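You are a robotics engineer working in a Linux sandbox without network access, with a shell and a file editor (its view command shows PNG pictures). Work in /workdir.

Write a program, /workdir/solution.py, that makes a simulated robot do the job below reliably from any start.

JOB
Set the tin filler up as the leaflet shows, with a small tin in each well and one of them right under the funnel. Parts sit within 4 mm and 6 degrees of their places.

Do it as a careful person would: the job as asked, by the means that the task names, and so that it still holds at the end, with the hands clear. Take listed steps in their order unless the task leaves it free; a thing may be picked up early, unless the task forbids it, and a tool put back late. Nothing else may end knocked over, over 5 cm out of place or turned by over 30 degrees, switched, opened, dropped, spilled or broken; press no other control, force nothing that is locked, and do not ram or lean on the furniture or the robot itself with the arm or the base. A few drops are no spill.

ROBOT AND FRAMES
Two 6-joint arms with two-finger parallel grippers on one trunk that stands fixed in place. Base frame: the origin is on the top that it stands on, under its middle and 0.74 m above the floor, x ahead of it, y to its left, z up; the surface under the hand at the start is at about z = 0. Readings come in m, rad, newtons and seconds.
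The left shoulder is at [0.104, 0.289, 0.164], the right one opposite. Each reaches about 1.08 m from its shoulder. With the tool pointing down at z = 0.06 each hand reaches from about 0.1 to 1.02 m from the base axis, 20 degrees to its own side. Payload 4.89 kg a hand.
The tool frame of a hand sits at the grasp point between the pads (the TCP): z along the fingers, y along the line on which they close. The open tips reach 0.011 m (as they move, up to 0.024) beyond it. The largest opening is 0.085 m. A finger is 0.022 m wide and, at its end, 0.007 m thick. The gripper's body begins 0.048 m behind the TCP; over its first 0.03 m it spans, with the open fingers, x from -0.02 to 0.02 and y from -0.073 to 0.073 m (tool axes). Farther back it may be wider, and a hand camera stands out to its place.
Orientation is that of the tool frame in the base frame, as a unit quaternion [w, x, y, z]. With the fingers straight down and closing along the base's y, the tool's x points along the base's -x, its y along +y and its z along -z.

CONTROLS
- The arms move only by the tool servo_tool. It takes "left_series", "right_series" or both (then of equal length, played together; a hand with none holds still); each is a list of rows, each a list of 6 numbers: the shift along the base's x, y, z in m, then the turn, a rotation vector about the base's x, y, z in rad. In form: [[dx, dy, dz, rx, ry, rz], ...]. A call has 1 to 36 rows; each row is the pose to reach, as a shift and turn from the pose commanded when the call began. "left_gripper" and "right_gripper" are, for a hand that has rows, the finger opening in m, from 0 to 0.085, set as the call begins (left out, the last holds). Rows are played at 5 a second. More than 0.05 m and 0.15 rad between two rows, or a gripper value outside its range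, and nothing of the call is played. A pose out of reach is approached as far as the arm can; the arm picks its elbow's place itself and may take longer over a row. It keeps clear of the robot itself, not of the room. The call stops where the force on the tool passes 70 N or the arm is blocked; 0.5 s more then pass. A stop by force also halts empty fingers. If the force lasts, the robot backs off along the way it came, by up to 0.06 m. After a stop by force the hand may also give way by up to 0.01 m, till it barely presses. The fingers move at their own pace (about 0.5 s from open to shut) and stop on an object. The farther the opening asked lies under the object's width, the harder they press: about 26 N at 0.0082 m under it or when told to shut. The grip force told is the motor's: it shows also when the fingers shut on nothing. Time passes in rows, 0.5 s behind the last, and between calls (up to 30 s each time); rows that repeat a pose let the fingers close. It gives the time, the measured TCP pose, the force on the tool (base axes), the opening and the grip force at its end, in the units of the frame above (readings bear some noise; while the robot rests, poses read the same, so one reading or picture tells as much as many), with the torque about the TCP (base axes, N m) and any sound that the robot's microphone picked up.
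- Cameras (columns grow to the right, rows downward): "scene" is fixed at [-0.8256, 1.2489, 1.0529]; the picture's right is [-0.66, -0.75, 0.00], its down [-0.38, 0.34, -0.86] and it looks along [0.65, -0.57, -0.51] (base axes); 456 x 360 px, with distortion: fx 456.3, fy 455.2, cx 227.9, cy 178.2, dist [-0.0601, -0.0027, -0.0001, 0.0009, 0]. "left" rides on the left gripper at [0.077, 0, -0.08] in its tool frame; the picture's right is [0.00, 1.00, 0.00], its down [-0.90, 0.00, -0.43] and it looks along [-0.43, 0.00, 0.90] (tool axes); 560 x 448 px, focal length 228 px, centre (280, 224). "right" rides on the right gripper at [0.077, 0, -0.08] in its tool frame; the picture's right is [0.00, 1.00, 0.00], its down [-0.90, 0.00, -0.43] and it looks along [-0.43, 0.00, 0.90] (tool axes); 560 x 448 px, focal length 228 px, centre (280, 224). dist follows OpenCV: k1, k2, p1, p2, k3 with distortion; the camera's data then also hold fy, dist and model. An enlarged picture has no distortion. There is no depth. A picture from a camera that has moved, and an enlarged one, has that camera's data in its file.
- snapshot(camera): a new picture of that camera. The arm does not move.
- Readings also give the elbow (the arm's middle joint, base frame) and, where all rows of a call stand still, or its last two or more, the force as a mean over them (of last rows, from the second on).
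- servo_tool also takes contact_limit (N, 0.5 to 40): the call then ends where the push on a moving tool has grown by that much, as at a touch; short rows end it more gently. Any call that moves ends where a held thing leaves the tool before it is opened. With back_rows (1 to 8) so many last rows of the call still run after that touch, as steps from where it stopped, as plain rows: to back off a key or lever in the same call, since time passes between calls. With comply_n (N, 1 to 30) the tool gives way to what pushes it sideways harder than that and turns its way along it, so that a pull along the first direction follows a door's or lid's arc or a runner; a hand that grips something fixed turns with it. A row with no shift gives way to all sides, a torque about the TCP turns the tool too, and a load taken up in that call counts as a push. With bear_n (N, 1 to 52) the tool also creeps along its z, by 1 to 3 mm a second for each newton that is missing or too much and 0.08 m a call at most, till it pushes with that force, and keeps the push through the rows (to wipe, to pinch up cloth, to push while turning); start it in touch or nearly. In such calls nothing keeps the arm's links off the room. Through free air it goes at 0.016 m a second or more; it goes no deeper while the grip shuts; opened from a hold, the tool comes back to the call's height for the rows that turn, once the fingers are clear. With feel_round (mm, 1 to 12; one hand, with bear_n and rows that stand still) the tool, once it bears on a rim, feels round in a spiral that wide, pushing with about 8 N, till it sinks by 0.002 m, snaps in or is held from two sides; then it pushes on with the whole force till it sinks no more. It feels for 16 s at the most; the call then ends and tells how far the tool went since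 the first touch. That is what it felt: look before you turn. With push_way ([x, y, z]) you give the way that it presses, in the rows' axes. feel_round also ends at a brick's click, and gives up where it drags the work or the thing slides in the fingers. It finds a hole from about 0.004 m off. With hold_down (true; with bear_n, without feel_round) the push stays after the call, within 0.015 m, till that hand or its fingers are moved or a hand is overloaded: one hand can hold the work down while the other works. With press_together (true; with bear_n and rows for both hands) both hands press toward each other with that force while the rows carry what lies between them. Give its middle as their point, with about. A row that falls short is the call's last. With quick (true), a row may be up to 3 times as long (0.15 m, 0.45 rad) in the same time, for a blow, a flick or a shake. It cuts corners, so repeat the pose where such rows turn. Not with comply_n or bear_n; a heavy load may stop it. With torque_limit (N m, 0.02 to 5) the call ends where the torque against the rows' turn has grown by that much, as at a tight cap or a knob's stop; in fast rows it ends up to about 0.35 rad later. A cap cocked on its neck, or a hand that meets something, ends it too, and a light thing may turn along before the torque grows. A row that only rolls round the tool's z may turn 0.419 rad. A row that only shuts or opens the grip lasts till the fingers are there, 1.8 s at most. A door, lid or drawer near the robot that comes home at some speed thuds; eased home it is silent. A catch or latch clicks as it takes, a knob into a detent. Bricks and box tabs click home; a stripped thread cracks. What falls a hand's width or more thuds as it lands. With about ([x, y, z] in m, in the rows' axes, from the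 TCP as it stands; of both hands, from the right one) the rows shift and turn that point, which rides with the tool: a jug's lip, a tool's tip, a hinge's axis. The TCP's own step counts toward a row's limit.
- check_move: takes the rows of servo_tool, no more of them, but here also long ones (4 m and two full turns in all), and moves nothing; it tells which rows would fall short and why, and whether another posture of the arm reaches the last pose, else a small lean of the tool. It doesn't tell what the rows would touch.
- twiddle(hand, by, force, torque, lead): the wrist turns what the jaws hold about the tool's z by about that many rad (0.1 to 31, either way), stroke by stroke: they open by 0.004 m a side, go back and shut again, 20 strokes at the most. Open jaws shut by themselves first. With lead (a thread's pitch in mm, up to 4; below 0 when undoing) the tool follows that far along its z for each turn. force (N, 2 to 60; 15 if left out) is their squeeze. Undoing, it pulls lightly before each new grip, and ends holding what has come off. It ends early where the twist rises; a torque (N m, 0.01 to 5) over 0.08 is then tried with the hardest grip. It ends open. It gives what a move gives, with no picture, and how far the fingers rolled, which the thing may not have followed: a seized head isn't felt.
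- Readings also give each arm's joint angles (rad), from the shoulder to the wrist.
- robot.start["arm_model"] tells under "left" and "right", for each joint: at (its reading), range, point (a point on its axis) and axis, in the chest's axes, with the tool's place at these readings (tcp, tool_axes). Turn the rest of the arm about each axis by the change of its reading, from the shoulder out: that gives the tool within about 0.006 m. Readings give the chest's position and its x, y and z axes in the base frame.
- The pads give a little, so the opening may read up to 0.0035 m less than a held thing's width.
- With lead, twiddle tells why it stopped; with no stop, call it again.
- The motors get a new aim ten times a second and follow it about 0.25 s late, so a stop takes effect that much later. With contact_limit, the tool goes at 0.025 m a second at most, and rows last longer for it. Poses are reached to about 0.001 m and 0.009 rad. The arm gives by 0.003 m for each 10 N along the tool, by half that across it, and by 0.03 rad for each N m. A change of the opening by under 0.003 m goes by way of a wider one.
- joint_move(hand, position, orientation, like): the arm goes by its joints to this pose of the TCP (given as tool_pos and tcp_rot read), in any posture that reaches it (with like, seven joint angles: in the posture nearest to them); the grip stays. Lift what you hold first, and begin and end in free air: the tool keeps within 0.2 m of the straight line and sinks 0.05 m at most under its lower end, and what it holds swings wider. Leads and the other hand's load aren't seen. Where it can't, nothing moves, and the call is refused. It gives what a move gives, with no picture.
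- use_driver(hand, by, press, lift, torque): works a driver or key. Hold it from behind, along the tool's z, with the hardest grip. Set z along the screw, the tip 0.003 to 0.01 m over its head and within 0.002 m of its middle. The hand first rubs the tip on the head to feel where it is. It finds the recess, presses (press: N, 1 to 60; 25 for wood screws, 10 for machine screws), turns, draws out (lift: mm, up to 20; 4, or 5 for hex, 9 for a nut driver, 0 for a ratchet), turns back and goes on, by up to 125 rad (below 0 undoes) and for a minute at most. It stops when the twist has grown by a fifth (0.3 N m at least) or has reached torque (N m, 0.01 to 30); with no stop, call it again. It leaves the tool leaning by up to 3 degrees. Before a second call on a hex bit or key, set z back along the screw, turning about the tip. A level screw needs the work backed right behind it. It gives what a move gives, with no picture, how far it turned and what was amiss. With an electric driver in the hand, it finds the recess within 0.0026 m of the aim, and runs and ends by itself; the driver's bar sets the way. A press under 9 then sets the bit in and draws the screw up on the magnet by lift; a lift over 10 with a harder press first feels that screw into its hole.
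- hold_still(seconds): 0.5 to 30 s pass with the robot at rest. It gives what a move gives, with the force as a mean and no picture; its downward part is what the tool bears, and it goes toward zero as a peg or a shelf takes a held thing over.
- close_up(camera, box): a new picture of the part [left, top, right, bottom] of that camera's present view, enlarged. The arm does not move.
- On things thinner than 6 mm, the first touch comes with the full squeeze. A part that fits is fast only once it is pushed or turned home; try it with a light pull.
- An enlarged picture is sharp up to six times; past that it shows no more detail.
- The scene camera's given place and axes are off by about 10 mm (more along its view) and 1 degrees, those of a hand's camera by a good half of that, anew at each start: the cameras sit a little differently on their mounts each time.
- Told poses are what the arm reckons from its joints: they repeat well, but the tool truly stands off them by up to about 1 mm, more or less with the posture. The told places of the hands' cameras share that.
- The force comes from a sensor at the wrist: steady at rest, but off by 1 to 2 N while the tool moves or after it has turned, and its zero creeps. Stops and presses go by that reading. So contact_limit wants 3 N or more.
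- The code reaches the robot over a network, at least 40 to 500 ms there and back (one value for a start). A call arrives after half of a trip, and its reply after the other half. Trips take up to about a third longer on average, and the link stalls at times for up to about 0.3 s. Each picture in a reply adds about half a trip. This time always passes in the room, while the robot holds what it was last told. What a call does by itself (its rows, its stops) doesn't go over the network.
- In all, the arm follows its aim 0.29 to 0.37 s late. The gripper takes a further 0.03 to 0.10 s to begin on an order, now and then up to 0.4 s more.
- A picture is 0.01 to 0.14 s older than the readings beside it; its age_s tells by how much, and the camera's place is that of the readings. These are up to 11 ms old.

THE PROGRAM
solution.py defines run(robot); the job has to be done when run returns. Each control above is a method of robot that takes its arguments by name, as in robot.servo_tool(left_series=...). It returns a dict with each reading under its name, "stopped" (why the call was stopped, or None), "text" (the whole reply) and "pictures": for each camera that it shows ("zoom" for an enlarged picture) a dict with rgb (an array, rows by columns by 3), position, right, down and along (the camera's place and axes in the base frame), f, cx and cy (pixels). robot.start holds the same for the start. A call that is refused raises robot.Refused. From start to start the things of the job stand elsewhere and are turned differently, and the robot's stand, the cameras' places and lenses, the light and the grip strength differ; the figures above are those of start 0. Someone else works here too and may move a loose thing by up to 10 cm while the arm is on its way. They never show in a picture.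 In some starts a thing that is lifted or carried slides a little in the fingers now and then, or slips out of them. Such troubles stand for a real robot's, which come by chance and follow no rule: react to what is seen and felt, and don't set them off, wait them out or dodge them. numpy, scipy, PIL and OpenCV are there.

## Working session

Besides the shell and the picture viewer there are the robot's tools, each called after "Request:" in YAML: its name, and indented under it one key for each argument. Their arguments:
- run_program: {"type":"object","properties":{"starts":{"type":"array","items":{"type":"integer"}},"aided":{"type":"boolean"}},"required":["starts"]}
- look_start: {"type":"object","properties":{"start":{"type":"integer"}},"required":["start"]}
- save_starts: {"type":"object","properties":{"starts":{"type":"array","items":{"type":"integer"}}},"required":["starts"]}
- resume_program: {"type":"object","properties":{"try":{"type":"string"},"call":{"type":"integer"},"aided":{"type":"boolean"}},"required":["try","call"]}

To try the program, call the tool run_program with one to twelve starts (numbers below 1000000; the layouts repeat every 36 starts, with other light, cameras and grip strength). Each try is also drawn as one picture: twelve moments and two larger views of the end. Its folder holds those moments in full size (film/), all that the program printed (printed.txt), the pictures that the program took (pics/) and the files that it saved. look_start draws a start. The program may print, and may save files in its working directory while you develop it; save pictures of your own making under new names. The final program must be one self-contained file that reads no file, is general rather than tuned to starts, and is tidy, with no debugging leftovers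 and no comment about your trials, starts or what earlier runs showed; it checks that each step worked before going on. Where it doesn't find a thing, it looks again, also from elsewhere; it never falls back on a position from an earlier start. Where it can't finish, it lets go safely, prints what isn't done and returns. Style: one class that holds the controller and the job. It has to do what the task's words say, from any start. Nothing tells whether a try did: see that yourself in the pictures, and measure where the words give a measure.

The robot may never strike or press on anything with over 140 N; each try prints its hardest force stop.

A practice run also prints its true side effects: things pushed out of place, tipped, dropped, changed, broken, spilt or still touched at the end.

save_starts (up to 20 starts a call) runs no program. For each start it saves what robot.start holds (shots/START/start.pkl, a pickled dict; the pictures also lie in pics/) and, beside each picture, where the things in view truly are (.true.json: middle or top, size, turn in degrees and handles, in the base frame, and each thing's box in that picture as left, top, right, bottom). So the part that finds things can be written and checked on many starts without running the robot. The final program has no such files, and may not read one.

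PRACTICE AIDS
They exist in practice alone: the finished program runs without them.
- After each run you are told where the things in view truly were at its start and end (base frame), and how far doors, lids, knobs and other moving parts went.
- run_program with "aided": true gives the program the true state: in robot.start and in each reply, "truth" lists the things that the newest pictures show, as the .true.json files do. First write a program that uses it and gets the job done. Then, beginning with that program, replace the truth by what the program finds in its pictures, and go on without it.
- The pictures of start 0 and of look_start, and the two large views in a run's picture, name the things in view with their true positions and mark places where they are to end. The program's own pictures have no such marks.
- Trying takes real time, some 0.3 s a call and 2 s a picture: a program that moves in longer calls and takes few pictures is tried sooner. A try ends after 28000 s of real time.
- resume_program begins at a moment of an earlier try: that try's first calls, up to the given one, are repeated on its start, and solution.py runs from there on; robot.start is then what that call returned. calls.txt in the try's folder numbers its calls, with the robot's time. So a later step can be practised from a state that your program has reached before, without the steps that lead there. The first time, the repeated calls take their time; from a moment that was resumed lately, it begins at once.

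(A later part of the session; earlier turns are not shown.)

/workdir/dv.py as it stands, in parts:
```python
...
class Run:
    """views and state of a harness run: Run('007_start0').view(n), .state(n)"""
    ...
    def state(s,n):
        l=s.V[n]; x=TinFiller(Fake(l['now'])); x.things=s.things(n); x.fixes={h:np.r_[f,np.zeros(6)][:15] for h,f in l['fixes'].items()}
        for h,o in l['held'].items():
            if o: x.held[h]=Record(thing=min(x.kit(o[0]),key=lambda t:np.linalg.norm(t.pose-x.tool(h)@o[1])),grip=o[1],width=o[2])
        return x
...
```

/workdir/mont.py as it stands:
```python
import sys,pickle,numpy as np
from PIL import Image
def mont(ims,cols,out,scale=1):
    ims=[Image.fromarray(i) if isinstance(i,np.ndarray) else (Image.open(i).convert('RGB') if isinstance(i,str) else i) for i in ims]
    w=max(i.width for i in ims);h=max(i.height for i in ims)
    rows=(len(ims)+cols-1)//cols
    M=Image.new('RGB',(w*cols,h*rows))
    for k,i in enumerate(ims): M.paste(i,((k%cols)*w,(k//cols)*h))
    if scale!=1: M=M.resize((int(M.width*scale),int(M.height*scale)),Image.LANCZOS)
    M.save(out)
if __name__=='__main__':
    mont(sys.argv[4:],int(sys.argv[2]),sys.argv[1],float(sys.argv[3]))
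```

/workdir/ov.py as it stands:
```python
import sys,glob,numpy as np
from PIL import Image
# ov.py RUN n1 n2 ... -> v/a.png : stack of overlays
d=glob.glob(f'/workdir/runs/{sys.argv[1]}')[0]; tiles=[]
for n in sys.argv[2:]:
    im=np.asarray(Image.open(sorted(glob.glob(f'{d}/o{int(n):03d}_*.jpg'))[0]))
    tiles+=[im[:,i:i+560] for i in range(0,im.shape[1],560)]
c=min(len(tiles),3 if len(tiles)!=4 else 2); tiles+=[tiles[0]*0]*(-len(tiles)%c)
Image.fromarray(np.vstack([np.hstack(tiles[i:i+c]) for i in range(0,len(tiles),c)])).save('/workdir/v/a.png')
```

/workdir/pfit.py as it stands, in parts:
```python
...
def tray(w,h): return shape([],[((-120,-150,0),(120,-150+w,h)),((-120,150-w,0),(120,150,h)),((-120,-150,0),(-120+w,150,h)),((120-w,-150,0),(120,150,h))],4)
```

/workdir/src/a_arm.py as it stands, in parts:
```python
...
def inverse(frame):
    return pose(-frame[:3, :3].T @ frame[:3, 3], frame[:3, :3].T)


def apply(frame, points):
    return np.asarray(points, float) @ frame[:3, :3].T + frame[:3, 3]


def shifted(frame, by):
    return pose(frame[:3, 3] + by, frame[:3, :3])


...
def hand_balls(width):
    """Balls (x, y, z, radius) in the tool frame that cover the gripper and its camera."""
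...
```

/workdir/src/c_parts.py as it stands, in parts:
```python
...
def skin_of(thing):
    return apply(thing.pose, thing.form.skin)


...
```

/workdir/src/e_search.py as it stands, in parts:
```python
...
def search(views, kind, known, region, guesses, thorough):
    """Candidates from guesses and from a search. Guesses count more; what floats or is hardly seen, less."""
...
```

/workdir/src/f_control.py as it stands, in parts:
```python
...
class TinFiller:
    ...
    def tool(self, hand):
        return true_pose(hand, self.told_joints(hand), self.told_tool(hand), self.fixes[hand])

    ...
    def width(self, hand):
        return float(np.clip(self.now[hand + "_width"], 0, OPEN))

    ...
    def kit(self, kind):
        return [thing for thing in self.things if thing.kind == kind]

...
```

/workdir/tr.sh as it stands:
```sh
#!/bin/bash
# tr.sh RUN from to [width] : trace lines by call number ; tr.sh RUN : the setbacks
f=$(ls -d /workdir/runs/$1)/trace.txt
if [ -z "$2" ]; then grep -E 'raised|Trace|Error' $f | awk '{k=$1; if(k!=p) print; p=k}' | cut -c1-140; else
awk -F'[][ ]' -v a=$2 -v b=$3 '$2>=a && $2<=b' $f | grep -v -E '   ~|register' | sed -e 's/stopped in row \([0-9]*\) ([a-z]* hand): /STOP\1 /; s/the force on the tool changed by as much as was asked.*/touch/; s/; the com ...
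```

```bash
cd /workdir; cat > t30.py <<'E'
from dv import *
import re
R=Run('020_start38')
lines=open('runs/020_start38/trace.txt').read().split('\n')
for n in (329,347,365,384,403,421,438,455):
    x=R.state(n); l=[l for l in lines if l.startswith(f'[{n+1} ') and '   . ' in l][0]
    h='left' if '. l' in l else 'right'
    mv=np.array(re.search(r'\. . \d+ \[([^\]]*)\]',l).group(1).split(),float)/1000
    lag=np.array(re.search(r'lag \[([^\]]*)\]',l).group(1).split(),float)[:3]/1000
    T=shifted(x.tool(h),mv-lag); p=x.kit('plunger')[0]; tray=x.kit('grey tray')[0]
    w=x.width(h); B=hand_balls(w); C=apply(T,B[:,:3])
    for t in (p,tray):
        d,i=cKDTree(skin_of(t)).query(C); g=d-B[:,3]; k=g.argmin()
        print(n,h,t.kind,'gap %.1f'%(g[k]*1000),'ball',B[k]*1000,'pt in tool',apply(inverse(T),skin_of(t)[i[k]])*1000,'pt',t.form.skin[i[k]]*1000)
print(inverse(tray.pose)@p.pose)
print(p.pose); print(tray.pose)
E
python3 t30.py; cat runs/020_start38/printed.txt | tail -3
```

```text
329 right plunger gap 2.0 ball [-7.     19.     19.7429  4.5   ] pt in tool [-6.9478 12.5749 20.5704] pt [  2.8967  11.4389 112.5   ]
329 right grey tray gap -0.4 ball [-7.     19.     19.7429  4.5   ] pt in tool [-8.1961 21.3541 22.8438] pt [ 68.5    -98.7417  27.    ]
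347 left plunger gap 2.5 ball [ -7.     -18.8     19.7753   4.5   ] pt in tool [ -6.9404 -11.8128  19.5853] pt [ 2.8967 11.4389 99.    ]
347 left grey tray gap -1.1 ball [ -7.      40.3    -26.2247   8.    ] pt in tool [-13.6409  42.25   -26.5636] pt [ 36.0313 -41.7753  77.9773]
365 left plunger gap 2.7 ball [ -7.     -18.8     19.7753   4.5   ] pt in tool [ -6.9425 -11.8984  21.7767] pt [ 2.8967 11.4389 99.    ]
365 left grey tray gap 0.2 ball [  7.     -18.8     19.7753   4.5   ] pt in tool [  7.524  -20.9695  23.8685] pt [ 68.5    -98.7417  27.    ]
384 right plunger gap 0.9 ball [ 7.     18.8    19.7753  4.5   ] pt in tool [ 6.9087 13.6046 18.3363] pt [ 2.8967 11.4389 99.    ]
384 right grey tray gap 0.5 ball [-7.     18.8    19.7753  4.5   ] pt in tool [-7.7548 22.8086 16.9242] pt [ 68.5    -98.7417  27.    ]
403 right plunger gap 2.3 ball [ 7.     18.8    19.7753  4.5   ] pt in tool [ 5.7739 12.0763 19.6755] pt [ -4.74   -10.8061 112.5   ]
403 right grey tray gap -0.4 ball [  7.     -18.8     19.7753   4.5   ] pt in tool [  7.0838 -19.2937  23.8207] pt [ 68.5    -98.7417  27.    ]
421 left plunger gap 2.9 ball [ -7.     -18.8     19.7753   4.5   ] pt in tool [ -7.0314 -11.4435  19.3834] pt [ 2.8967 11.4389 99.    ]
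421 left grey tray gap -0.1 ball [  7.     -18.8     19.7753   4.5   ] pt in tool [  6.5873 -18.4004  24.1315] pt [ 68.5    -98.7417  27.    ]
438 right plunger gap 3.5 ball [-7.     18.8    19.7753  4.5   ] pt in tool [-5.3465 11.8928 23.4843] pt [  2.8967  11.4389 112.5   ]
438 right grey tray gap -0.5 ball [-7.     18.8    19.7753  4.5   ] pt in tool [-9.4684 19.3889 22.8549] pt [  65.4703 -101.1578   27.    ]
455 left plunger gap 4.0 ball [ 0.     20.2    19.5332  4.5   ] pt in tool [-0.508  11.7206 20.2305] pt [ -4.74   -10.8061 105.75  ]
455 left grey tray gap 0.5 ball [  7.     -20.2     19.5332   4.5   ] pt in tool [  7.4445 -23.2954  23.4586] pt [ 68.5    -98.7417  27.    ]
[[-0.0003  0.7484 -0.6633  0.1273]
 [-0.0003 -0.6633 -0.7484  0.001 ]
 [-1.      0.      0.0004  0.0344]
 [ 0.      0.      0.      1.    ]]
[[-0.0003 -0.588  -0.8089  0.3702]
 [ 0.0002 -0.8089  0.588   0.2254]
 [-1.      0.      0.0004  0.0344]
 [ 0.      0.      0.      1.    ]]
[[ 0.0965  0.9953  0.      0.3569]
 [-0.9953  0.0965  0.      0.3519]
 [ 0.      0.      1.      0.    ]
 [ 0.      0.      0.      1.    ]]
Setback: the fingers met something beside a plunger
Not in place: plunger
calls 460 pics 194 t 1202 cpu 400
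```

```bash
cd /workdir; ./tr.sh 020_start88 172 191 190; grep -E 'plan .*take|raised' runs/020_start88/trace.txt | cut -c1-170
```

```text
[172 398s] . l 17 [-32.2 -34.8 5.5] {G0.085} lag [0.7 0.1 -0.5 4.7 -1.7 3.1] F [-3. 1.5 0.4] w85.3 g0.0 
[174 404s] . l 18 [-67. 116. -0.1] {G0.085} lag [0.1 0.2 0.1 -0.4 6.8 -3.9] F [4.1 -5.2 0.3] w85.3 g0.0 
[175 404s] refit base [170, 173, 175] sup 0.52 share 2.15 moved [0.3 0.2 0. ] err[0.3 0.5 1.1] T0.0/0 Y-92.1/-92.0
[175 404s] refit turntable [170, 173, 175] sup 0.37 share 2.40 moved [0. -0.2 0. ] err[0.5 -0.1 0. ] T0.0/0 Y27.7/-92.0
[175 404s] refit tin [170, 173, 175] sup 0.32 share 2.73 moved [0.9 0.5 0. ] err[0.9 0. -0. ] T0.0/0
[175 404s] refit tin [170, 173, 175] sup 0.29 share 2.62 moved [0.5 0.6 0. ] err[0.6 0.4 -0. ] T0.0/0
[175 404s] do_step tin
[175 404s] confirm tin
[176 410s] . l 10 [-250.7 -83. 3.5] {G0.085} lag [-0.2 -0.3 -0.2 -3.1 -0.2 0.6] F [7.8 -7.5 -0.6] w85.3 g0.0 
[178 414s] . r 14 [6.5 63.3 -365.3] {G0.085} lag [-0.6 0.4 -0.2 2.1 2.2 2.4] F [2.4 5. -5.6] w85.3 g0.0 
[179 414s] refit tin [177, 179] sup 0.45 share 2.00 moved [-0.3 0.2 0.5] err[-0.1 0.8 0.6] T179.2/0
[179 414s] plan tin 1 0.0 [] none
[179 414s] plan tin 1 0.0 ['funnel'] none
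[179 414s] plan tin 3 0.0 [] none
[179 414s] plan tin 3 0.0 ['funnel'] none
[179 414s] plan tin 15 0.0 [] right 1.66 0.052 take [109.1 -181.8 24.9] [-6.4 -3.1 -7. ] put [383.8 -260.6 45.4] [0. -7.1 -7.1]
[179 414s] grasp
[180 423s] . l 13 [-63.2 250. 365.1] {G0.085} lag [0.4 -0.6 0.3 2.3 -5.4 0.9] F [6.8 -6.7 -0.5] w85.3 g0.1 
[181 430s] . r 26 [190.8 19.1 -49.6] {G0.085} lag [0.3 0.4 -0.8 -3.3 -2.7 -1.3] F [1.5 1.6 -2.3] w85.3 g0.1 
[182 430s] fit tin [182] sup 0.39 share 0.87 moved [0.2 -0.3 0. ] err[0.2 0.4 0.6] T179.2/0
[183 434s] . r 18 [0. 0.1 -89.8] {L7, G0.064} lag [-0.2 -0.6 0.4 0.1 -0.3 1.1] F [-0.3 0.3 -0.1] w64.5 g0.1 
[184 434s] fit tin [184] sup 0.41 share 0.89 moved [0.3 0.2 0. ] err[0.5 0.6 0.6] T179.2/0
[185 437s] . r 8 [-25.4 -12.4 -27.9] {L7, G0.064} lag [0.2 0.1 0. -0.2 -0.2 0.2] F [0.2 -0.2 -0.1] w64.5 g0.1 
[186 437s] fit tin [186] sup 0.54 share 0.88 moved [-0.1 0. 0. ] err[0.4 0.6 0.6] T179.2/0
[187 438s] . r 1 [-0.1 0. 0.1] {L7, G0.064} lag [-0.2 0. -0. -0.2 -0.2 0.2] F [0.1 0.4 0.1] w64.5 g0.1 
[188 440s] . r 3 [0. 0. 0.] {G0.043} lag [-0.1 -0.1 -0.2 0. 0. 0. ] F [-0.5 0. 0.8] w52.1 g39.2 
[188 440s] carry
[189 444s] . r 17 [0.1 0. 80.1] {L18} lag [0. 0.2 13. 0.1 2.2 -0.6] F [-0.2 -0.3 0. ] w46.0 g0.0 STOP17 the held thing left the tool
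[189 444s] rise raised Setback('the right hand is caught on something')
[189 444s] carry raised Setback('the right hand is caught on something')
[189 444s] do_step raised Setback('the right hand is caught on something')
[189 444s] put_back right
[190 447s] . r 14 [0. 0. -69.4] {L4} lag [0.1 0. -20.2 -0.8 -0.2 -1.8] F [0.2 0.1 1. ] w42.8 g0.3 STOP12 touch
[190 447s] lose raised Setback('a tin slipped out of the fingers')
[190 447s] put_back raised Setback('a tin slipped out of the fingers')
[191 450s] . r 9 [25.7 12.5 28. ] {L10} lag [0.1 0.1 0.4 0. 0. 0. ] F [0.2 0.5 -0.1] w42.8 g0.0 
[62 149s c105] plan turntable 1 0.0 [] right 0.42 0.024 take [ 423.6 -275.1   48.2] [  0.   0. -10.] put [389.    9.   57.2] [  0.   0. -10.]
[91 213s c113] plan tin 3 0.0 [] left 0.18 0.052 take [ 211.5 -123.1   30. ] [  0.   0. -10.] put [362.4 -33.3  48. ] [  0.   0. -10.]
[119 266s c122] plan tin 2 0.0 [] left 0.98 0.052 take [ 265.5 -277.4   35. ] [  0.   0. -10.] put [439.1   6.9  48. ] [  0.   0. -10.]
[148 326s c129] plan tin 1 0.0 [] left 0.71 0.052 take [ 119.8 -235.9   30. ] [  0.   0. -10.] put [366.   53.2  48. ] [  0.   0. -10.]
[153 340s c130] lose raised Setback('a tin has been moved')
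[153 340s c130] grasp raised Setback('a tin has been moved')
[153 340s c130] do_step raised Setback('a tin has been moved')
[179 414s c154] plan tin 15 0.0 [] right 1.66 0.052 take [ 109.1 -181.8   24.9] [-6.4 -3.1 -7. ] put [ 383.8 -260.6   45.4] [ 0.  -7.1 -7.1]
[189 444s c155] rise raised Setback('the right hand is caught on something')
[189 444s c155] carry raised Setback('the right hand is caught on something')
[189 444s c155] do_step raised Setback('the right hand is caught on something')
[190 447s c155] lose raised Setback('a tin slipped out of the fingers')
[190 447s c155] put_back raised Setback('a tin slipped out of the fingers')
[212 504s c173] plan tin 15 0.0 [] right 1.66 0.052 take [ 100.6 -180.9   24.2] [-5.4 -4.6 -7.1] put [ 383.8 -260.6   45.4] [ 0.  -7.1 -7.1]
[238 562s c185] plan tin 3 0.0 [] right 1.56 0.052 take [ 389.5 -288.8   46.1] [ 0.1  7.  -7.2] put [ 443.8 -329.6   29.5] [ 0.   7.1 -7.1]
[248 595s c187] lose raised Setback('a tin slipped out of the fingers')
[248 595s c187] travel raised Setback('a tin slipped out of the fingers')
[248 595s c187] carry raised Setback('a tin slipped out of the fingers')
[248 595s c187] do_step raised Setback('a tin slipped out of the fingers')
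[273 656s c215] plan tin 15 0.0 [] right 1.63 0.052 take [ 324.7 -265.9   28.7] [-4.9 -5.3 -6.9] put [ 443.8 -300.6   45.4] [ 0.  -7.1 -7.1]
[283 690s c216] lose raised Setback('a tin slipped out of the fingers')
[283 690s c216] rise raised Setback('a tin slipped out of the fingers')
[283 690s c216] carry raised Setback('a tin slipped out of the fingers')
[283 690s c216] do_step raised Setback('a tin slipped out of the fingers')
[309 757s c238] plan tin 1 0.0 [] left 1.07 0.052 take [ 318.4 -273.1   35. ] [  0.   0. -10.] put [365.8  53.3  48. ] [  0.   0. -10.]
[319 783s c240] lose raised Setback('a tin slipped out of the fingers')
[319 783s c240] rise raised Setback('a tin slipped out of the fingers')
[319 783s c240] carry raised Setback('a tin slipped out of the fingers')
[319 783s c240] do_step raised Setback('a tin slipped out of the fingers')
[346 857s c267] plan tin 15 0.0 [] right 1.66 0.052 take [ 321.7 -291.5   28.6] [-4.3  5.9 -6.8] put [ 443.8 -329.6   45.4] [ 0.   7.1 -7.1]
[383 922s c272] carry raised Setback('a tin does not line up with its place')
[383 922s c272] do_step raised Setback('a tin does not line up with its place')
[402 982s c291] plan tin 15 0.0 [] right 1.56 0.052 take [ 319.1 -266.1   30.3] [-2.9 -6.4 -7.1] put [ 383.8 -260.6   45.4] [ 0.  -7.1 -7.1]
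[429 1047s c301] plan tin 3 0.0 [] right 1.85 0.052 take [ 387.4 -289.8   45.8] [-1.7  7.  -6.9] put [ 443.8 -329.6   29.5] [ 0.   7.1 -7.1]
[457 1125s c326] plan tin 1 0.0 [] right 0.44 0.052 take [ 443.8 -315.9   35. ] [  0.   0. -10.] put [365.9  53.   48. ] [  0.   0. -10.]
[468 1154s c328] lose raised Setback('a tin slipped out of the fingers')
[468 1154s c328] travel raised Setback('a tin slipped out of the fingers')
[468 1154s c328] carry raised Setback('a tin slipped out of the fingers')
[468 1154s c328] do_step raised Setback('a tin slipped out of the fingers')
```

```bash
cd /workdir; ls runs/020_start88 | grep -E 'o(1[78]|2[0-9]|3[01])' | tr '\n' ' '
```

```text
o175_refit_base.jpg o175_refit_tin.jpg o175_refit_turntable.jpg o179_refit_tin.jpg o182_fit_tin.jpg o184_fit_tin.jpg o186_fit_tin.jpg o202_refit_tin.jpg o208_refit_base.jpg o208_refit_tin.jpg o208_refit_turntable.jpg o212_refit_tin.jpg o214_fit_tin.jpg o216_fit_tin.jpg o218_fit_tin.jpg o223_fit_tin.jpg o225_fit_tin.jpg o235_refit_tin.jpg o238_refit_tin.jpg o240_fit_tin.jpg o242_fit_tin.jpg o244_fit_tin.jpg o263_refit_tin.jpg o269_refit_base.jpg o269_refit_tin.jpg o269_refit_turntable.jpg o273_refit_tin.jpg o276_fit_tin.jpg o278_fit_tin.jpg o280_fit_tin.jpg o298_refit_tin.jpg o305_refit_base.jpg o305_refit_tin.jpg o305_refit_turntable.jpg o309_refit_tin.jpg o312_fit_tin.jpg o314_fit_tin.jpg o316_fit_tin.jpg 
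```

```bash
cd /workdir; grep -E 'refit tin|search|fit tin \[[0-9]+, ' runs/020_start88/trace.txt | grep -v 'T0.0/0$' | cut -c1-200; python3 ov.py 020_start88 179 186 212 218
```

```text
[44 50s c7] search leaflet ['0.55@[ 614.3 -204.6  132.2]T63', '0.55@[ 614.3 -204.6  132.2]T63', '0.55@[ 614.3 -204.5  132.2]T63', '0.33@[ 614.2 -137.6  132.2]T63', '0.27@[614.1 -70.3 132.2]T63']
[44 50s c17] search grey tray ['0.35@[377.3 302.8  44.8]T0', '0.18@[377.3 302.8  44.8]T0', '0.17@[ 364.9 -295.9   44.8]T0', '0.17@[ 365.  -295.8   44.8]T0', '0.12@[407.3 332.8  44.8]T0']
[44 50s c24] search black tray ['0.29@[ 364.9 -295.8    6. ]T0', '0.27@[ 364.9 -291.5    6. ]T0', '0.18@[ 394.5 -321.2    6. ]T0', '0.18@[ 319.6 -295.8    6. ]T0', '0.18@[ 335.3 -321.3    6. ]T0']
[44 50s c32] search turntable ['0.37@[ 423.8 -275.5   28. ]T0', '0.18@[ 472.4 -287.7   28. ]T0', '0.14@[ 389.1 -311.3   28. ]T0', '0.14@[ 410.3 -227.3   28. ]T0', '0.11@[ 481.7 -347.2   28. ]T0']
[58 111s c54] search bridge ['0.32@[376.6 373.   23. ]T1', '0.24@[376.8 372.6  24.9]T2', '0.24@[376.8 372.5  24.8]T2', '0.22@[376.8 372.5  24.9]T3', '0.20@[376.9 372.8  25.8]T3']
[58 111s c57] search tin ['0.36@[ 212.6 -123.3   10. ]T0', '0.35@[ 121. -236.   10.]T0', '0.26@[ 266.  -277.8   15. ]T0', '0.14@[ 124.3 -429.    14. ]T13', '0.12@[  78.  -359.9   10. ]T0']
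[58 111s c72] search funnel ['0.39@[391.1 171.7  33.6]T77', '0.11@[ 292.  -529.7   32.8]T61', '0.09@[360.  132.7  37.6]T87', '0.09@[404.7 512.8  30.8]T89', '0.08@[578.6 229.4  33.7]T98']
[58 111s c96] search plunger ['0.30@[164.9 277.9  29.6]T91', '0.14@[161.  284.   41.5]T117', '0.10@[ 244.1 -528.2   42.5]T127', '0.09@[ 252.8 -535.4   47.5]T126', '0.09@[566.5 185.3  39.5]T118']
[58 111s c99] search post ['0.30@[267.8 227.4  55.2]T0', '0.28@[267.7 286.5  55.4]T1', '0.17@[  89.9 -339.    55. ]T1', '0.17@[  55.2 -286.9   57.3]T2', '0.16@[101.4 338.1  55.9]T3']
[105 242s c116] fit tin [104, 105] sup 0.36 share 1.40 moved [-0.6  0.   0.7] err[-0.1  0.1  0.3] T1.2/0
[108 247s c116] fit tin [107, 108] sup 0.41 share 1.29 moved [ 0.4 -0.7 -1. ] err[-0.3 -0.5 -0.5] T0.2/1
[134 301s c124] fit tin [133, 134] sup 0.36 share 1.40 moved [-0.4  0.2  1.1] err[-0.5 -0.2  1.3] T0.4/0
[137 305s c125] fit tin [136, 137] sup 0.37 share 1.29 moved [ 0.9 -0.4 -1.1] err[-0.  -0.2  0.4] T0.6/1
[165 371s c140] search tin ['0.44@[  96.8 -188.2    9.5]T179', '0.36@[  96.6 -188.3   10. ]T0', '0.26@[ -30.2 -189.2   25.9]T31', '0.26@[-28.9 -80.8  20.4]T152', '0.18@[  96.6 -188.3   10. ]T0']
[168 383s c141] refit tin [166, 168] sup 0.51 share 2.00 moved [-0.6 -0.2  0.5] err[0.2 0.6 0. ] T179.0/0
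[179 414s c148] refit tin [177, 179] sup 0.45 share 2.00 moved [-0.3  0.2  0.5] err[-0.1  0.8  0.6] T179.2/0
[200 474s c163] search tin ['0.38@[  90.8 -189.8    9. ]T179', '0.33@[  90.7 -190.1   10. ]T0', '0.12@[  90.8 -190.1   29.1]T175', '0.08@[ 248.1 -354.5   47.6]T22', '0.08@[  91.1 -190.    28.4]T171']
[202 474s c163] refit tin [201, 202] sup 0.49 share 2.00 moved [-0.6  0.3  1.2] err[0.3 0.5 0.2] T179.2/0
[212 504s c169] refit tin [210, 212] sup 0.43 share 2.00 moved [-0.7 -0.8 -0.5] err[-0.4 -0.3 -0.3] T179.8/0
[235 557s c177] refit tin [233, 235] sup 0.45 share 2.00 moved [6.1 1.4 0.4] err[-0.4  0.5  0.4] T89.1/90
[238 562s c179] refit tin [236, 238] sup 0.46 share 2.00 moved [0.  0.  0.1] err[-0.4  0.5  0.4] T89.1/90
[259 622s c196] search tin ['0.37@[ 314.6 -276.3   15.4]T177', '0.36@[ 314.4 -276.    15. ]T0', '0.16@[ 281.5 -497.5   22.3]T28', '0.13@[ 314.2 -276.    28.3]T178', '0.12@[ 367.9 -468.6   51.5]T27']
[263 635s c198] refit tin [261, 263] sup 0.41 share 2.00 moved [ 0.   0.2 -0. ] err[-0.4 -0.1  0.4] T179.5/0
[273 656s c205] refit tin [271, 273] sup 0.45 share 2.00 moved [ 0.  -0.6 -0.9] err[-0.4 -0.7 -0.5] T178.3/0
[294 716s c226] search tin ['0.37@[ 318.9 -273.    15. ]T0', '0.35@[ 319.4 -272.1   14.5]T178', '0.18@[ 318.6 -273.    29. ]T179', '0.17@[ 178.9 -464.5   48.6]T23', '0.14@[ 146.9 -464.5   48.6]T23']
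[331 815s c249] search tin ['0.35@[ 314.5 -278.2   14.6]T179', '0.31@[ 314.5 -278.3   15. ]T0', '0.25@[ 314.5 -278.3   15. ]T0', '0.22@[ 462.6 -456.9   47.5]T21', '0.18@[ 429.  -456.1   47.7]T21']
[335 828s c251] refit tin [333, 335] sup 0.56 share 2.00 moved [-1.6 -1.   0.2] err[-0.1 -0.3 -0.2] T178.5/0
[346 857s c257] refit tin [344, 346] sup 0.49 share 2.00 moved [-0.1 -0.1 -0.2] err[-0.1 -0.4 -0.4] T177.8/0
[361 902s c269] fit tin [360, 361] sup 0.36 share 1.72 moved [ 0.  -0.1  0.7] err[-0.6  0.6  0.2] T84.2/92
[365 908s c270] fit tin [364, 365] sup 0.36 share 1.69 moved [-0.   0.3  0.6] err[-0.1  0.8  1.5] T95.3/86
[369 911s c270] fit tin [368, 369] sup 0.39 share 1.69 moved [ 0.2  0.  -0.1] err[-0.1  0.6  1.4] T85.9/92
[373 914s c271] fit tin [372, 373] sup 0.38 share 1.71 moved [-0.2  0.3  0.4] err[-0.4  0.8  1.2] T93.9/88
[377 916s c271] fit tin [376, 377] sup 0.37 share 1.70 moved [-0.3 -0.7 -0.5] err[-0.2 -0.   0. ] T86.0/92
[381 919s c272] fit tin [380, 381] sup 0.38 share 1.69 moved [0.4 0.6 0.3] err[0.2 0.6 1.1] T93.9/88
[402 982s c280] refit tin [400, 402] sup 0.39 share 2.00 moved [-0.7  1.2  1.4] err[ 0.1 -0.2  0.7] T179.7/0
[426 1042s c294] refit tin [424, 426] sup 0.47 share 2.00 moved [0.2 0.  0.6] err[-0.3  0.4  0.6] T89.5/90
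[429 1047s c295] refit tin [427, 429] sup 0.47 share 2.00 moved [0.2 0.1 0. ] err[-0.2  0.5  0.6] T89.4/90
[443 1084s c303] fit tin [442, 443] sup 0.26 share 1.63 moved [-0.6  1.4 -0.4] err[-0.7  0.4  0.6] T0.3/180
[443 1084s c303] fit tin [442, 443] sup 0.26 share 1.63 moved [-0.6  1.4  7.6] err[-0.7  0.4  0.6] T0.3/180
[443 1084s c304] fit tin [442, 443] sup 0.27 share 1.64 moved [ 1.4 -6.3 -0.3] err[-0.8  0.5  0.7] T0.3/180
[443 1084s c304] fit tin [442, 443] sup 0.14 share 1.80 moved [-0.  -0.   1.5] err[ -0.2  -1.  -13.5] T1.5/180
[443 1084s c304] fit tin [442, 443] sup 0.12 share 1.79 moved [-0.   5.4 -2.4] err[-4.3 19.9 -1.6] T1.1/180
[443 1084s c304] fit tin [442, 443] sup 0.07 share 1.91 moved [ 1.2 -1.9  1.1] err[  1.1  -2.8 -21.9] T0.3/180
[443 1084s c304] fit tin [442, 443] sup 0.12 share 1.78 moved [ 1.7 -1.8 -2.3] err[-4.7 20.4 -1.6] T1.1/180
[443 1084s c305] fit tin [442, 443] sup 0.04 share 2.00 moved [-0.3  4.4  0.2] err[ -0.4   3.4 -30.7] T1.0/180
[443 1084s c305] fit tin [442, 443] sup 0.06 share 1.74 moved [ 0.9 -2.9  1. ] err[-7.5 27.   1.7] T2.1/180
[443 1084s c305] fit tin [442, 443] sup 0.04 share 1.97 moved [-0.3  3.6  6.4] err[ -0.4   2.6 -32.5] T3.1/180
[443 1084s c305] fit tin [442, 443] sup 0.07 share 1.76 moved [ 1.1  2.9 -4.3] err[-9.4 40.5 -3.8] T1.7/180
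[443 1084s c306] fit tin [442, 443] sup 0.26 share 1.63 moved [-0.6  2.4  0.4] err[-0.7  0.4  0.6] T0.3/180
[443 1084s c306] fit tin [442, 443] sup 0.17 share 1.61 moved [0.4 2.2 5.9] err[ 0.3 -1.  -1.7] T6.3/180
[443 1084s c306] fit tin [442, 443] sup 0.18 share 1.61 moved [-0.4  0.4  2.8] err[-2.6  6.1  1.7] T9.4/180
[443 1084s c306] fit tin [442, 443] sup 0.10 share 1.68 moved [ 1.  -5.7  0.1] err[  0.9 -10.  -15.5] T11.3/180
[443 1084s c307] fit tin [442, 443] sup 0.17 share 1.60 moved [-1.  -7.4  1.9] err[-5.3  5.9 -0.4] T14.9/180
[443 1084s c307] fit tin [442, 443] sup 0.13 share 1.74 moved [-0.3 -2.4  3.8] err[ -0.4  -7.9 -19.7] T9.8/180
[443 1084s c307] fit tin [442, 443] sup 0.12 share 1.78 moved [ 1.6 -0.3  1.9] err[-4.8 20.6 -1.6] T1.1/180
[443 1084s c307] fit tin [442, 443] sup 0.04 share 1.80 moved [-0.9  2.2  4.5] err[ -1.1  -4.6 -26.9] T11.8/180
[443 1084s c307] fit tin [442, 443] sup 0.06 share 1.71 moved [ 0.7 -1.9 -2.5] err[-7.7 26.6 -7.3] T10.2/180
[443 1084s c308] fit tin [442, 443] sup 0.03 share 1.88 moved [-0.3  7.6  4.1] err[ -0.5  -0.3 -35.2] T10.8/180
[443 1084s c308] fit tin [442, 443] sup 0.08 share 1.72 moved [ 0.4  2.2 -5. ] err[-10.2  38.4 -11.1] T10.5/180
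[443 1084s c308] fit tin [442, 443] sup 0.26 share 1.63 moved [-0.6  0.5 -1.4] err[-0.7  0.4  0.6] T0.3/180
[443 1084s c308] fit tin [442, 443] sup 0.08 share 1.72 moved [ 1.6 -3.2 -1.6] err[ 1.5 -2.1 -7.4] T6.1/180
[443 1084s c309] fit tin [442, 443] sup 0.27 share 1.64 moved [ 1.4 -7.1 -2.4] err[-0.8  0.5  0.7] T0.3/180
[443 1084s c309] fit tin [442, 443] sup 0.13 share 1.89 moved [-0.8  0.3  2.2] err[ -1.    2.6 -11.6] T5.7/180
[443 1084s c309] fit tin [442, 443] sup 0.19 share 1.64 moved [-0.2 -8.1  1.6] err[-4.5  7.1  5.7] T3.3/180
[443 1084s c309] fit tin [442, 443] sup 0.15 share 1.94 moved [-0.4 -2.3  6.4] err[ -0.5   1.2 -15.3] T6.6/180
[443 1084s c309] fit tin [442, 443] sup 0.11 share 1.78 moved [ 1.8 -2.5 -6.8] err[-4.6 20.3 -1.6] T1.2/180
[443 1084s c310] fit tin [442, 443] sup 0.04 share 2.00 moved [ 0.7 -0.2  0.5] err[  0.5   4.4 -29.1] T5.2/180
[443 1084s c310] fit tin [442, 443] sup 0.07 share 1.71 moved [-1.3 -2.6 -0.2] err[-9.7 27.9  6. ] T5.5/180
[443 1084s c310] fit tin [442, 443] sup 0.02 share 2.00 moved [-0.4  4.5 -2.7] err[ -0.6  10.4 -40.3] T11.0/180
[443 1084s c310] fit tin [442, 443] sup 0.06 share 1.69 moved [-0.7 -7.5 -1.4] err[-11.2  30.7   5.9] T5.6/180
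[443 1084s c311] fit tin [442, 443] sup 0.12 share 1.55 moved [ 0.1 -1.9  0.6] err[-0.  -4.9  0.1] T17.5/180
[443 1084s c311] fit tin [442, 443] sup 0.11 share 1.62 moved [-0.3  0.1 -0.6] err[-0.4 -5.4 -8.7] T19.5/180
[443 1084s c311] fit tin [442, 443] sup 0.17 share 1.64 moved [-0.6 -1.   1.2] err[-2.8  3.2 -1.7] T18.8/180
[443 1084s c311] fit tin [442, 443] sup 0.11 share 1.62 moved [ 0.9 -4.7  2.4] err[  0.8 -12.5 -13.4] T21.6/180
[443 1084s c312] fit tin [442, 443] sup 0.17 share 1.64 moved [ 1.1 -8.3  3.5] err[-3.2  3.3 -1.7] T18.7/180
[443 1084s c312] fit tin [442, 443] sup 0.14 share 1.66 moved [ 0.1 -1.6  3.8] err[ -0.1 -11.7 -19.6] T15.8/180
[443 1084s c312] fit tin [442, 443] sup 0.07 share 1.75 moved [0.  2.8 0.9] err[-6.4 21.7 -6.7] T19.3/180
[443 1084s c312] fit tin [442, 443] sup 0.02 share 1.74 moved [-0.1  1.1  3.2] err[ -0.3 -11.4 -27.8] T19.4/180
[443 1084s c312] fit tin [442, 443] sup 0.07 share 1.76 moved [ 0.6 -2.2 -1. ] err[ -7.8  24.1 -11. ] T20.3/180
[443 1084s c313] fit tin [442, 443] sup 0.01 share 1.75 moved [ 0.3 -1.5  4.7] err[  0.2 -16.4 -33.9] T22.7/180
[443 1084s c313] fit tin [442, 443] sup 0.08 share 1.73 moved [0.7 4.1 0.4] err[ -9.8  37.7 -12. ] T13.7/180
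[443 1084s c313] fit tin [442, 443] sup 0.16 share 1.67 moved [ 0.2 -0.7 -1.1] err[ 0.  -0.1  2. ] T6.0/180
[443 1084s c313] fit tin [442, 443] sup 0.11 share 1.88 moved [-1.1  3.6 -2.4] err[-1.3  6.6 -6.9] T18.1/180
[443 1084s c314] fit tin [442, 443] sup 0.14 share 1.71 moved [ 0.5 -5.8 -0.4] err[-1.7  2.3  4.9] T10.6/180
[443 1084s c314] fit tin [442, 443] sup 0.12 share 1.87 moved [-0.4 -4.2  1.1] err[ -0.6   1.2 -11. ] T16.0/180
[443 1084s c314] fit tin [442, 443] sup 0.07 share 1.79 moved [-0.1  0.9 -3.7] err[-4.3 16.4  3.8] T11.9/180
[443 1084s c314] fit tin [442, 443] sup 0.09 share 2.00 moved [-0.3 -3.6  2.5] err[ -0.4   4.1 -17.3] T17.1/180
[443 1084s c314] fit tin [442, 443] sup 0.09 share 1.88 moved [-0.1  2.  -1.1] err[-6.4 24.8  8.6] T15.2/180
[443 1084s c315] fit tin [442, 443] sup 0.07 share 2.00 moved [ 1.6 -3.8  4.6] err[  1.5   6.3 -22.8] T19.9/180
[443 1084s c315] fit tin [442, 443] sup 0.09 share 1.87 moved [ 0.6 -1.6 -1. ] err[-7.9 28.6 10.8] T16.7/180
[443 1084s c315] fit tin [442, 443] sup 0.04 share 2.00 moved [ 0.2  1.2 -0.4] err[  0.1  13.6 -35.5] T17.7/180
[443 1084s c315] fit tin [442, 443] sup 0.07 share 1.81 moved [-0.8 -1.6  2.6] err[-11.3  36.   16.7] T16.7/180
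[443 1084s c316] fit tin [442, 443] sup 0.12 share 1.67 moved [-0.1  2.4  3.9] err[-0.2 -2.3  2.9] T29.3/180
[443 1084s c316] fit tin [442, 443] sup 0.16 share 1.61 moved [ 0.1  1.2 -1.1] err[-0.  -7.3 -9.2] T22.2/180
[443 1084s c316] fit tin [442, 443] sup 0.18 share 1.65 moved [-0.5  0.5  2.8] err[-2.7  2.5 -2.1] T19.9/180
[443 1084s c316] fit tin [442, 443] sup 0.11 share 1.63 moved [ 1.  -0.6  1.7] err[  0.9 -12.9 -13.5] T22.3/180
[443 1084s c317] fit tin [442, 443] sup 0.17 share 1.61 moved [ 0.2 -5.2  6.9] err[-4.   3.6 -1.8] T18.8/180
[443 1084s c317] fit tin [442, 443] sup 0.11 share 1.65 moved [1.2 3.4 8.4] err[  1.1 -12.8 -13.8] T22.8/180
[443 1084s c317] fit tin [442, 443] sup 0.05 share 1.85 moved [ 0.1  1.4 -1.7] err[ -6.3  16.9 -14.2] T31.3/180
[443 1084s c317] fit tin [442, 443] sup 0.01 share 1.73 moved [-0.4  8.3  0.5] err[ -0.5 -11.8 -28.6] T21.7/180
[443 1084s c318] fit tin [442, 443] sup 0.06 share 1.79 moved [ 0.2 -2.2 -0.1] err[ -8.3  20.  -16.4] T28.7/180
[443 1084s c318] fit tin [442, 443] sup 0.01 share 1.71 moved [0.1 5.2 2.7] err[  0.  -18.7 -33.5] T24.2/180
[443 1084s c318] fit tin [442, 443] sup 0.04 share 1.78 moved [-0.2 -0.4 -0.5] err[-10.7  28.5 -20.6] T19.6/180
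[443 1084s c318] fit tin [442, 443] sup 0.05 share 1.61 moved [ 0.8  1.4 -4.9] err[ 0.7  2.7 -0.2] T29.6/180
[443 1084s c318] fit tin [442, 443] sup 0.10 share 1.89 moved [ 0.4  1.4 -4.7] err[ 0.2  6.5 -6.9] T18.3/180
[443 1084s c319] fit tin [442, 443] sup 0.10 share 1.66 moved [-0.1 -6.5  2.2] err[-2.3  1.7 10.6] T24.5/180
[443 1084s c319] fit tin [442, 443] sup 0.09 share 1.88 moved [ 0.  -1.2  0.7] err[-0.1  7.7 -8.6] T22.6/180
[443 1084s c319] fit tin [442, 443] sup 0.07 share 1.74 moved [ 0.6 -0.  -4.4] err[-3.6 14.9  7.5] T24.1/180
[443 1084s c319] fit tin [442, 443] sup 0.07 share 1.87 moved [-0.4 -0.9 -0.1] err[ -0.6  11.8 -16.4] T26.6/180
[443 1084s c320] fit tin [442, 443] sup 0.05 share 1.70 moved [ 0.6 -5.7 -6.4] err[-5.7 16.1  9.1] T23.0/180
[443 1084s c320] fit tin [442, 443] sup 0.08 share 1.91 moved [ 0.9 -1.7  4.8] err[  0.8  15.  -18.5] T25.0/180
[443 1084s c320] fit tin [442, 443] sup 0.05 share 1.71 moved [ 0.3 -2.9 -3.9] err[-8.1 25.7 15.3] T26.3/180
[443 1084s c320] fit tin [442, 443] sup 0.03 share 1.91 moved [0.3 0.5 4.4] err[  0.1  21.  -26. ] T26.9/180
[443 1084s c320] fit tin [442, 443] sup 0.05 share 1.83 moved [ 0.6  1.3 -7.2] err[-9.9 36.8 15.6] T19.8/180
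[446 1106s c321] fit tin [445, 446] sup 0.31 share 1.66 moved [ 0.8 -0.3  0.3] err[-0.4  0.3  0.7] T0.3/179
[453 1118s c322] refit tin [452, 453] sup 0.32 share 2.00 moved [-0.1 -0.9 -0.5] err[-0.4 -0.1  0. ] T0.0/180
[457 1125s c324] refit tin [455, 457] sup 0.31 share 2.00 moved [0.1 0.1 0. ] err[-0.2  0.1  0. ] T0.0/180
```

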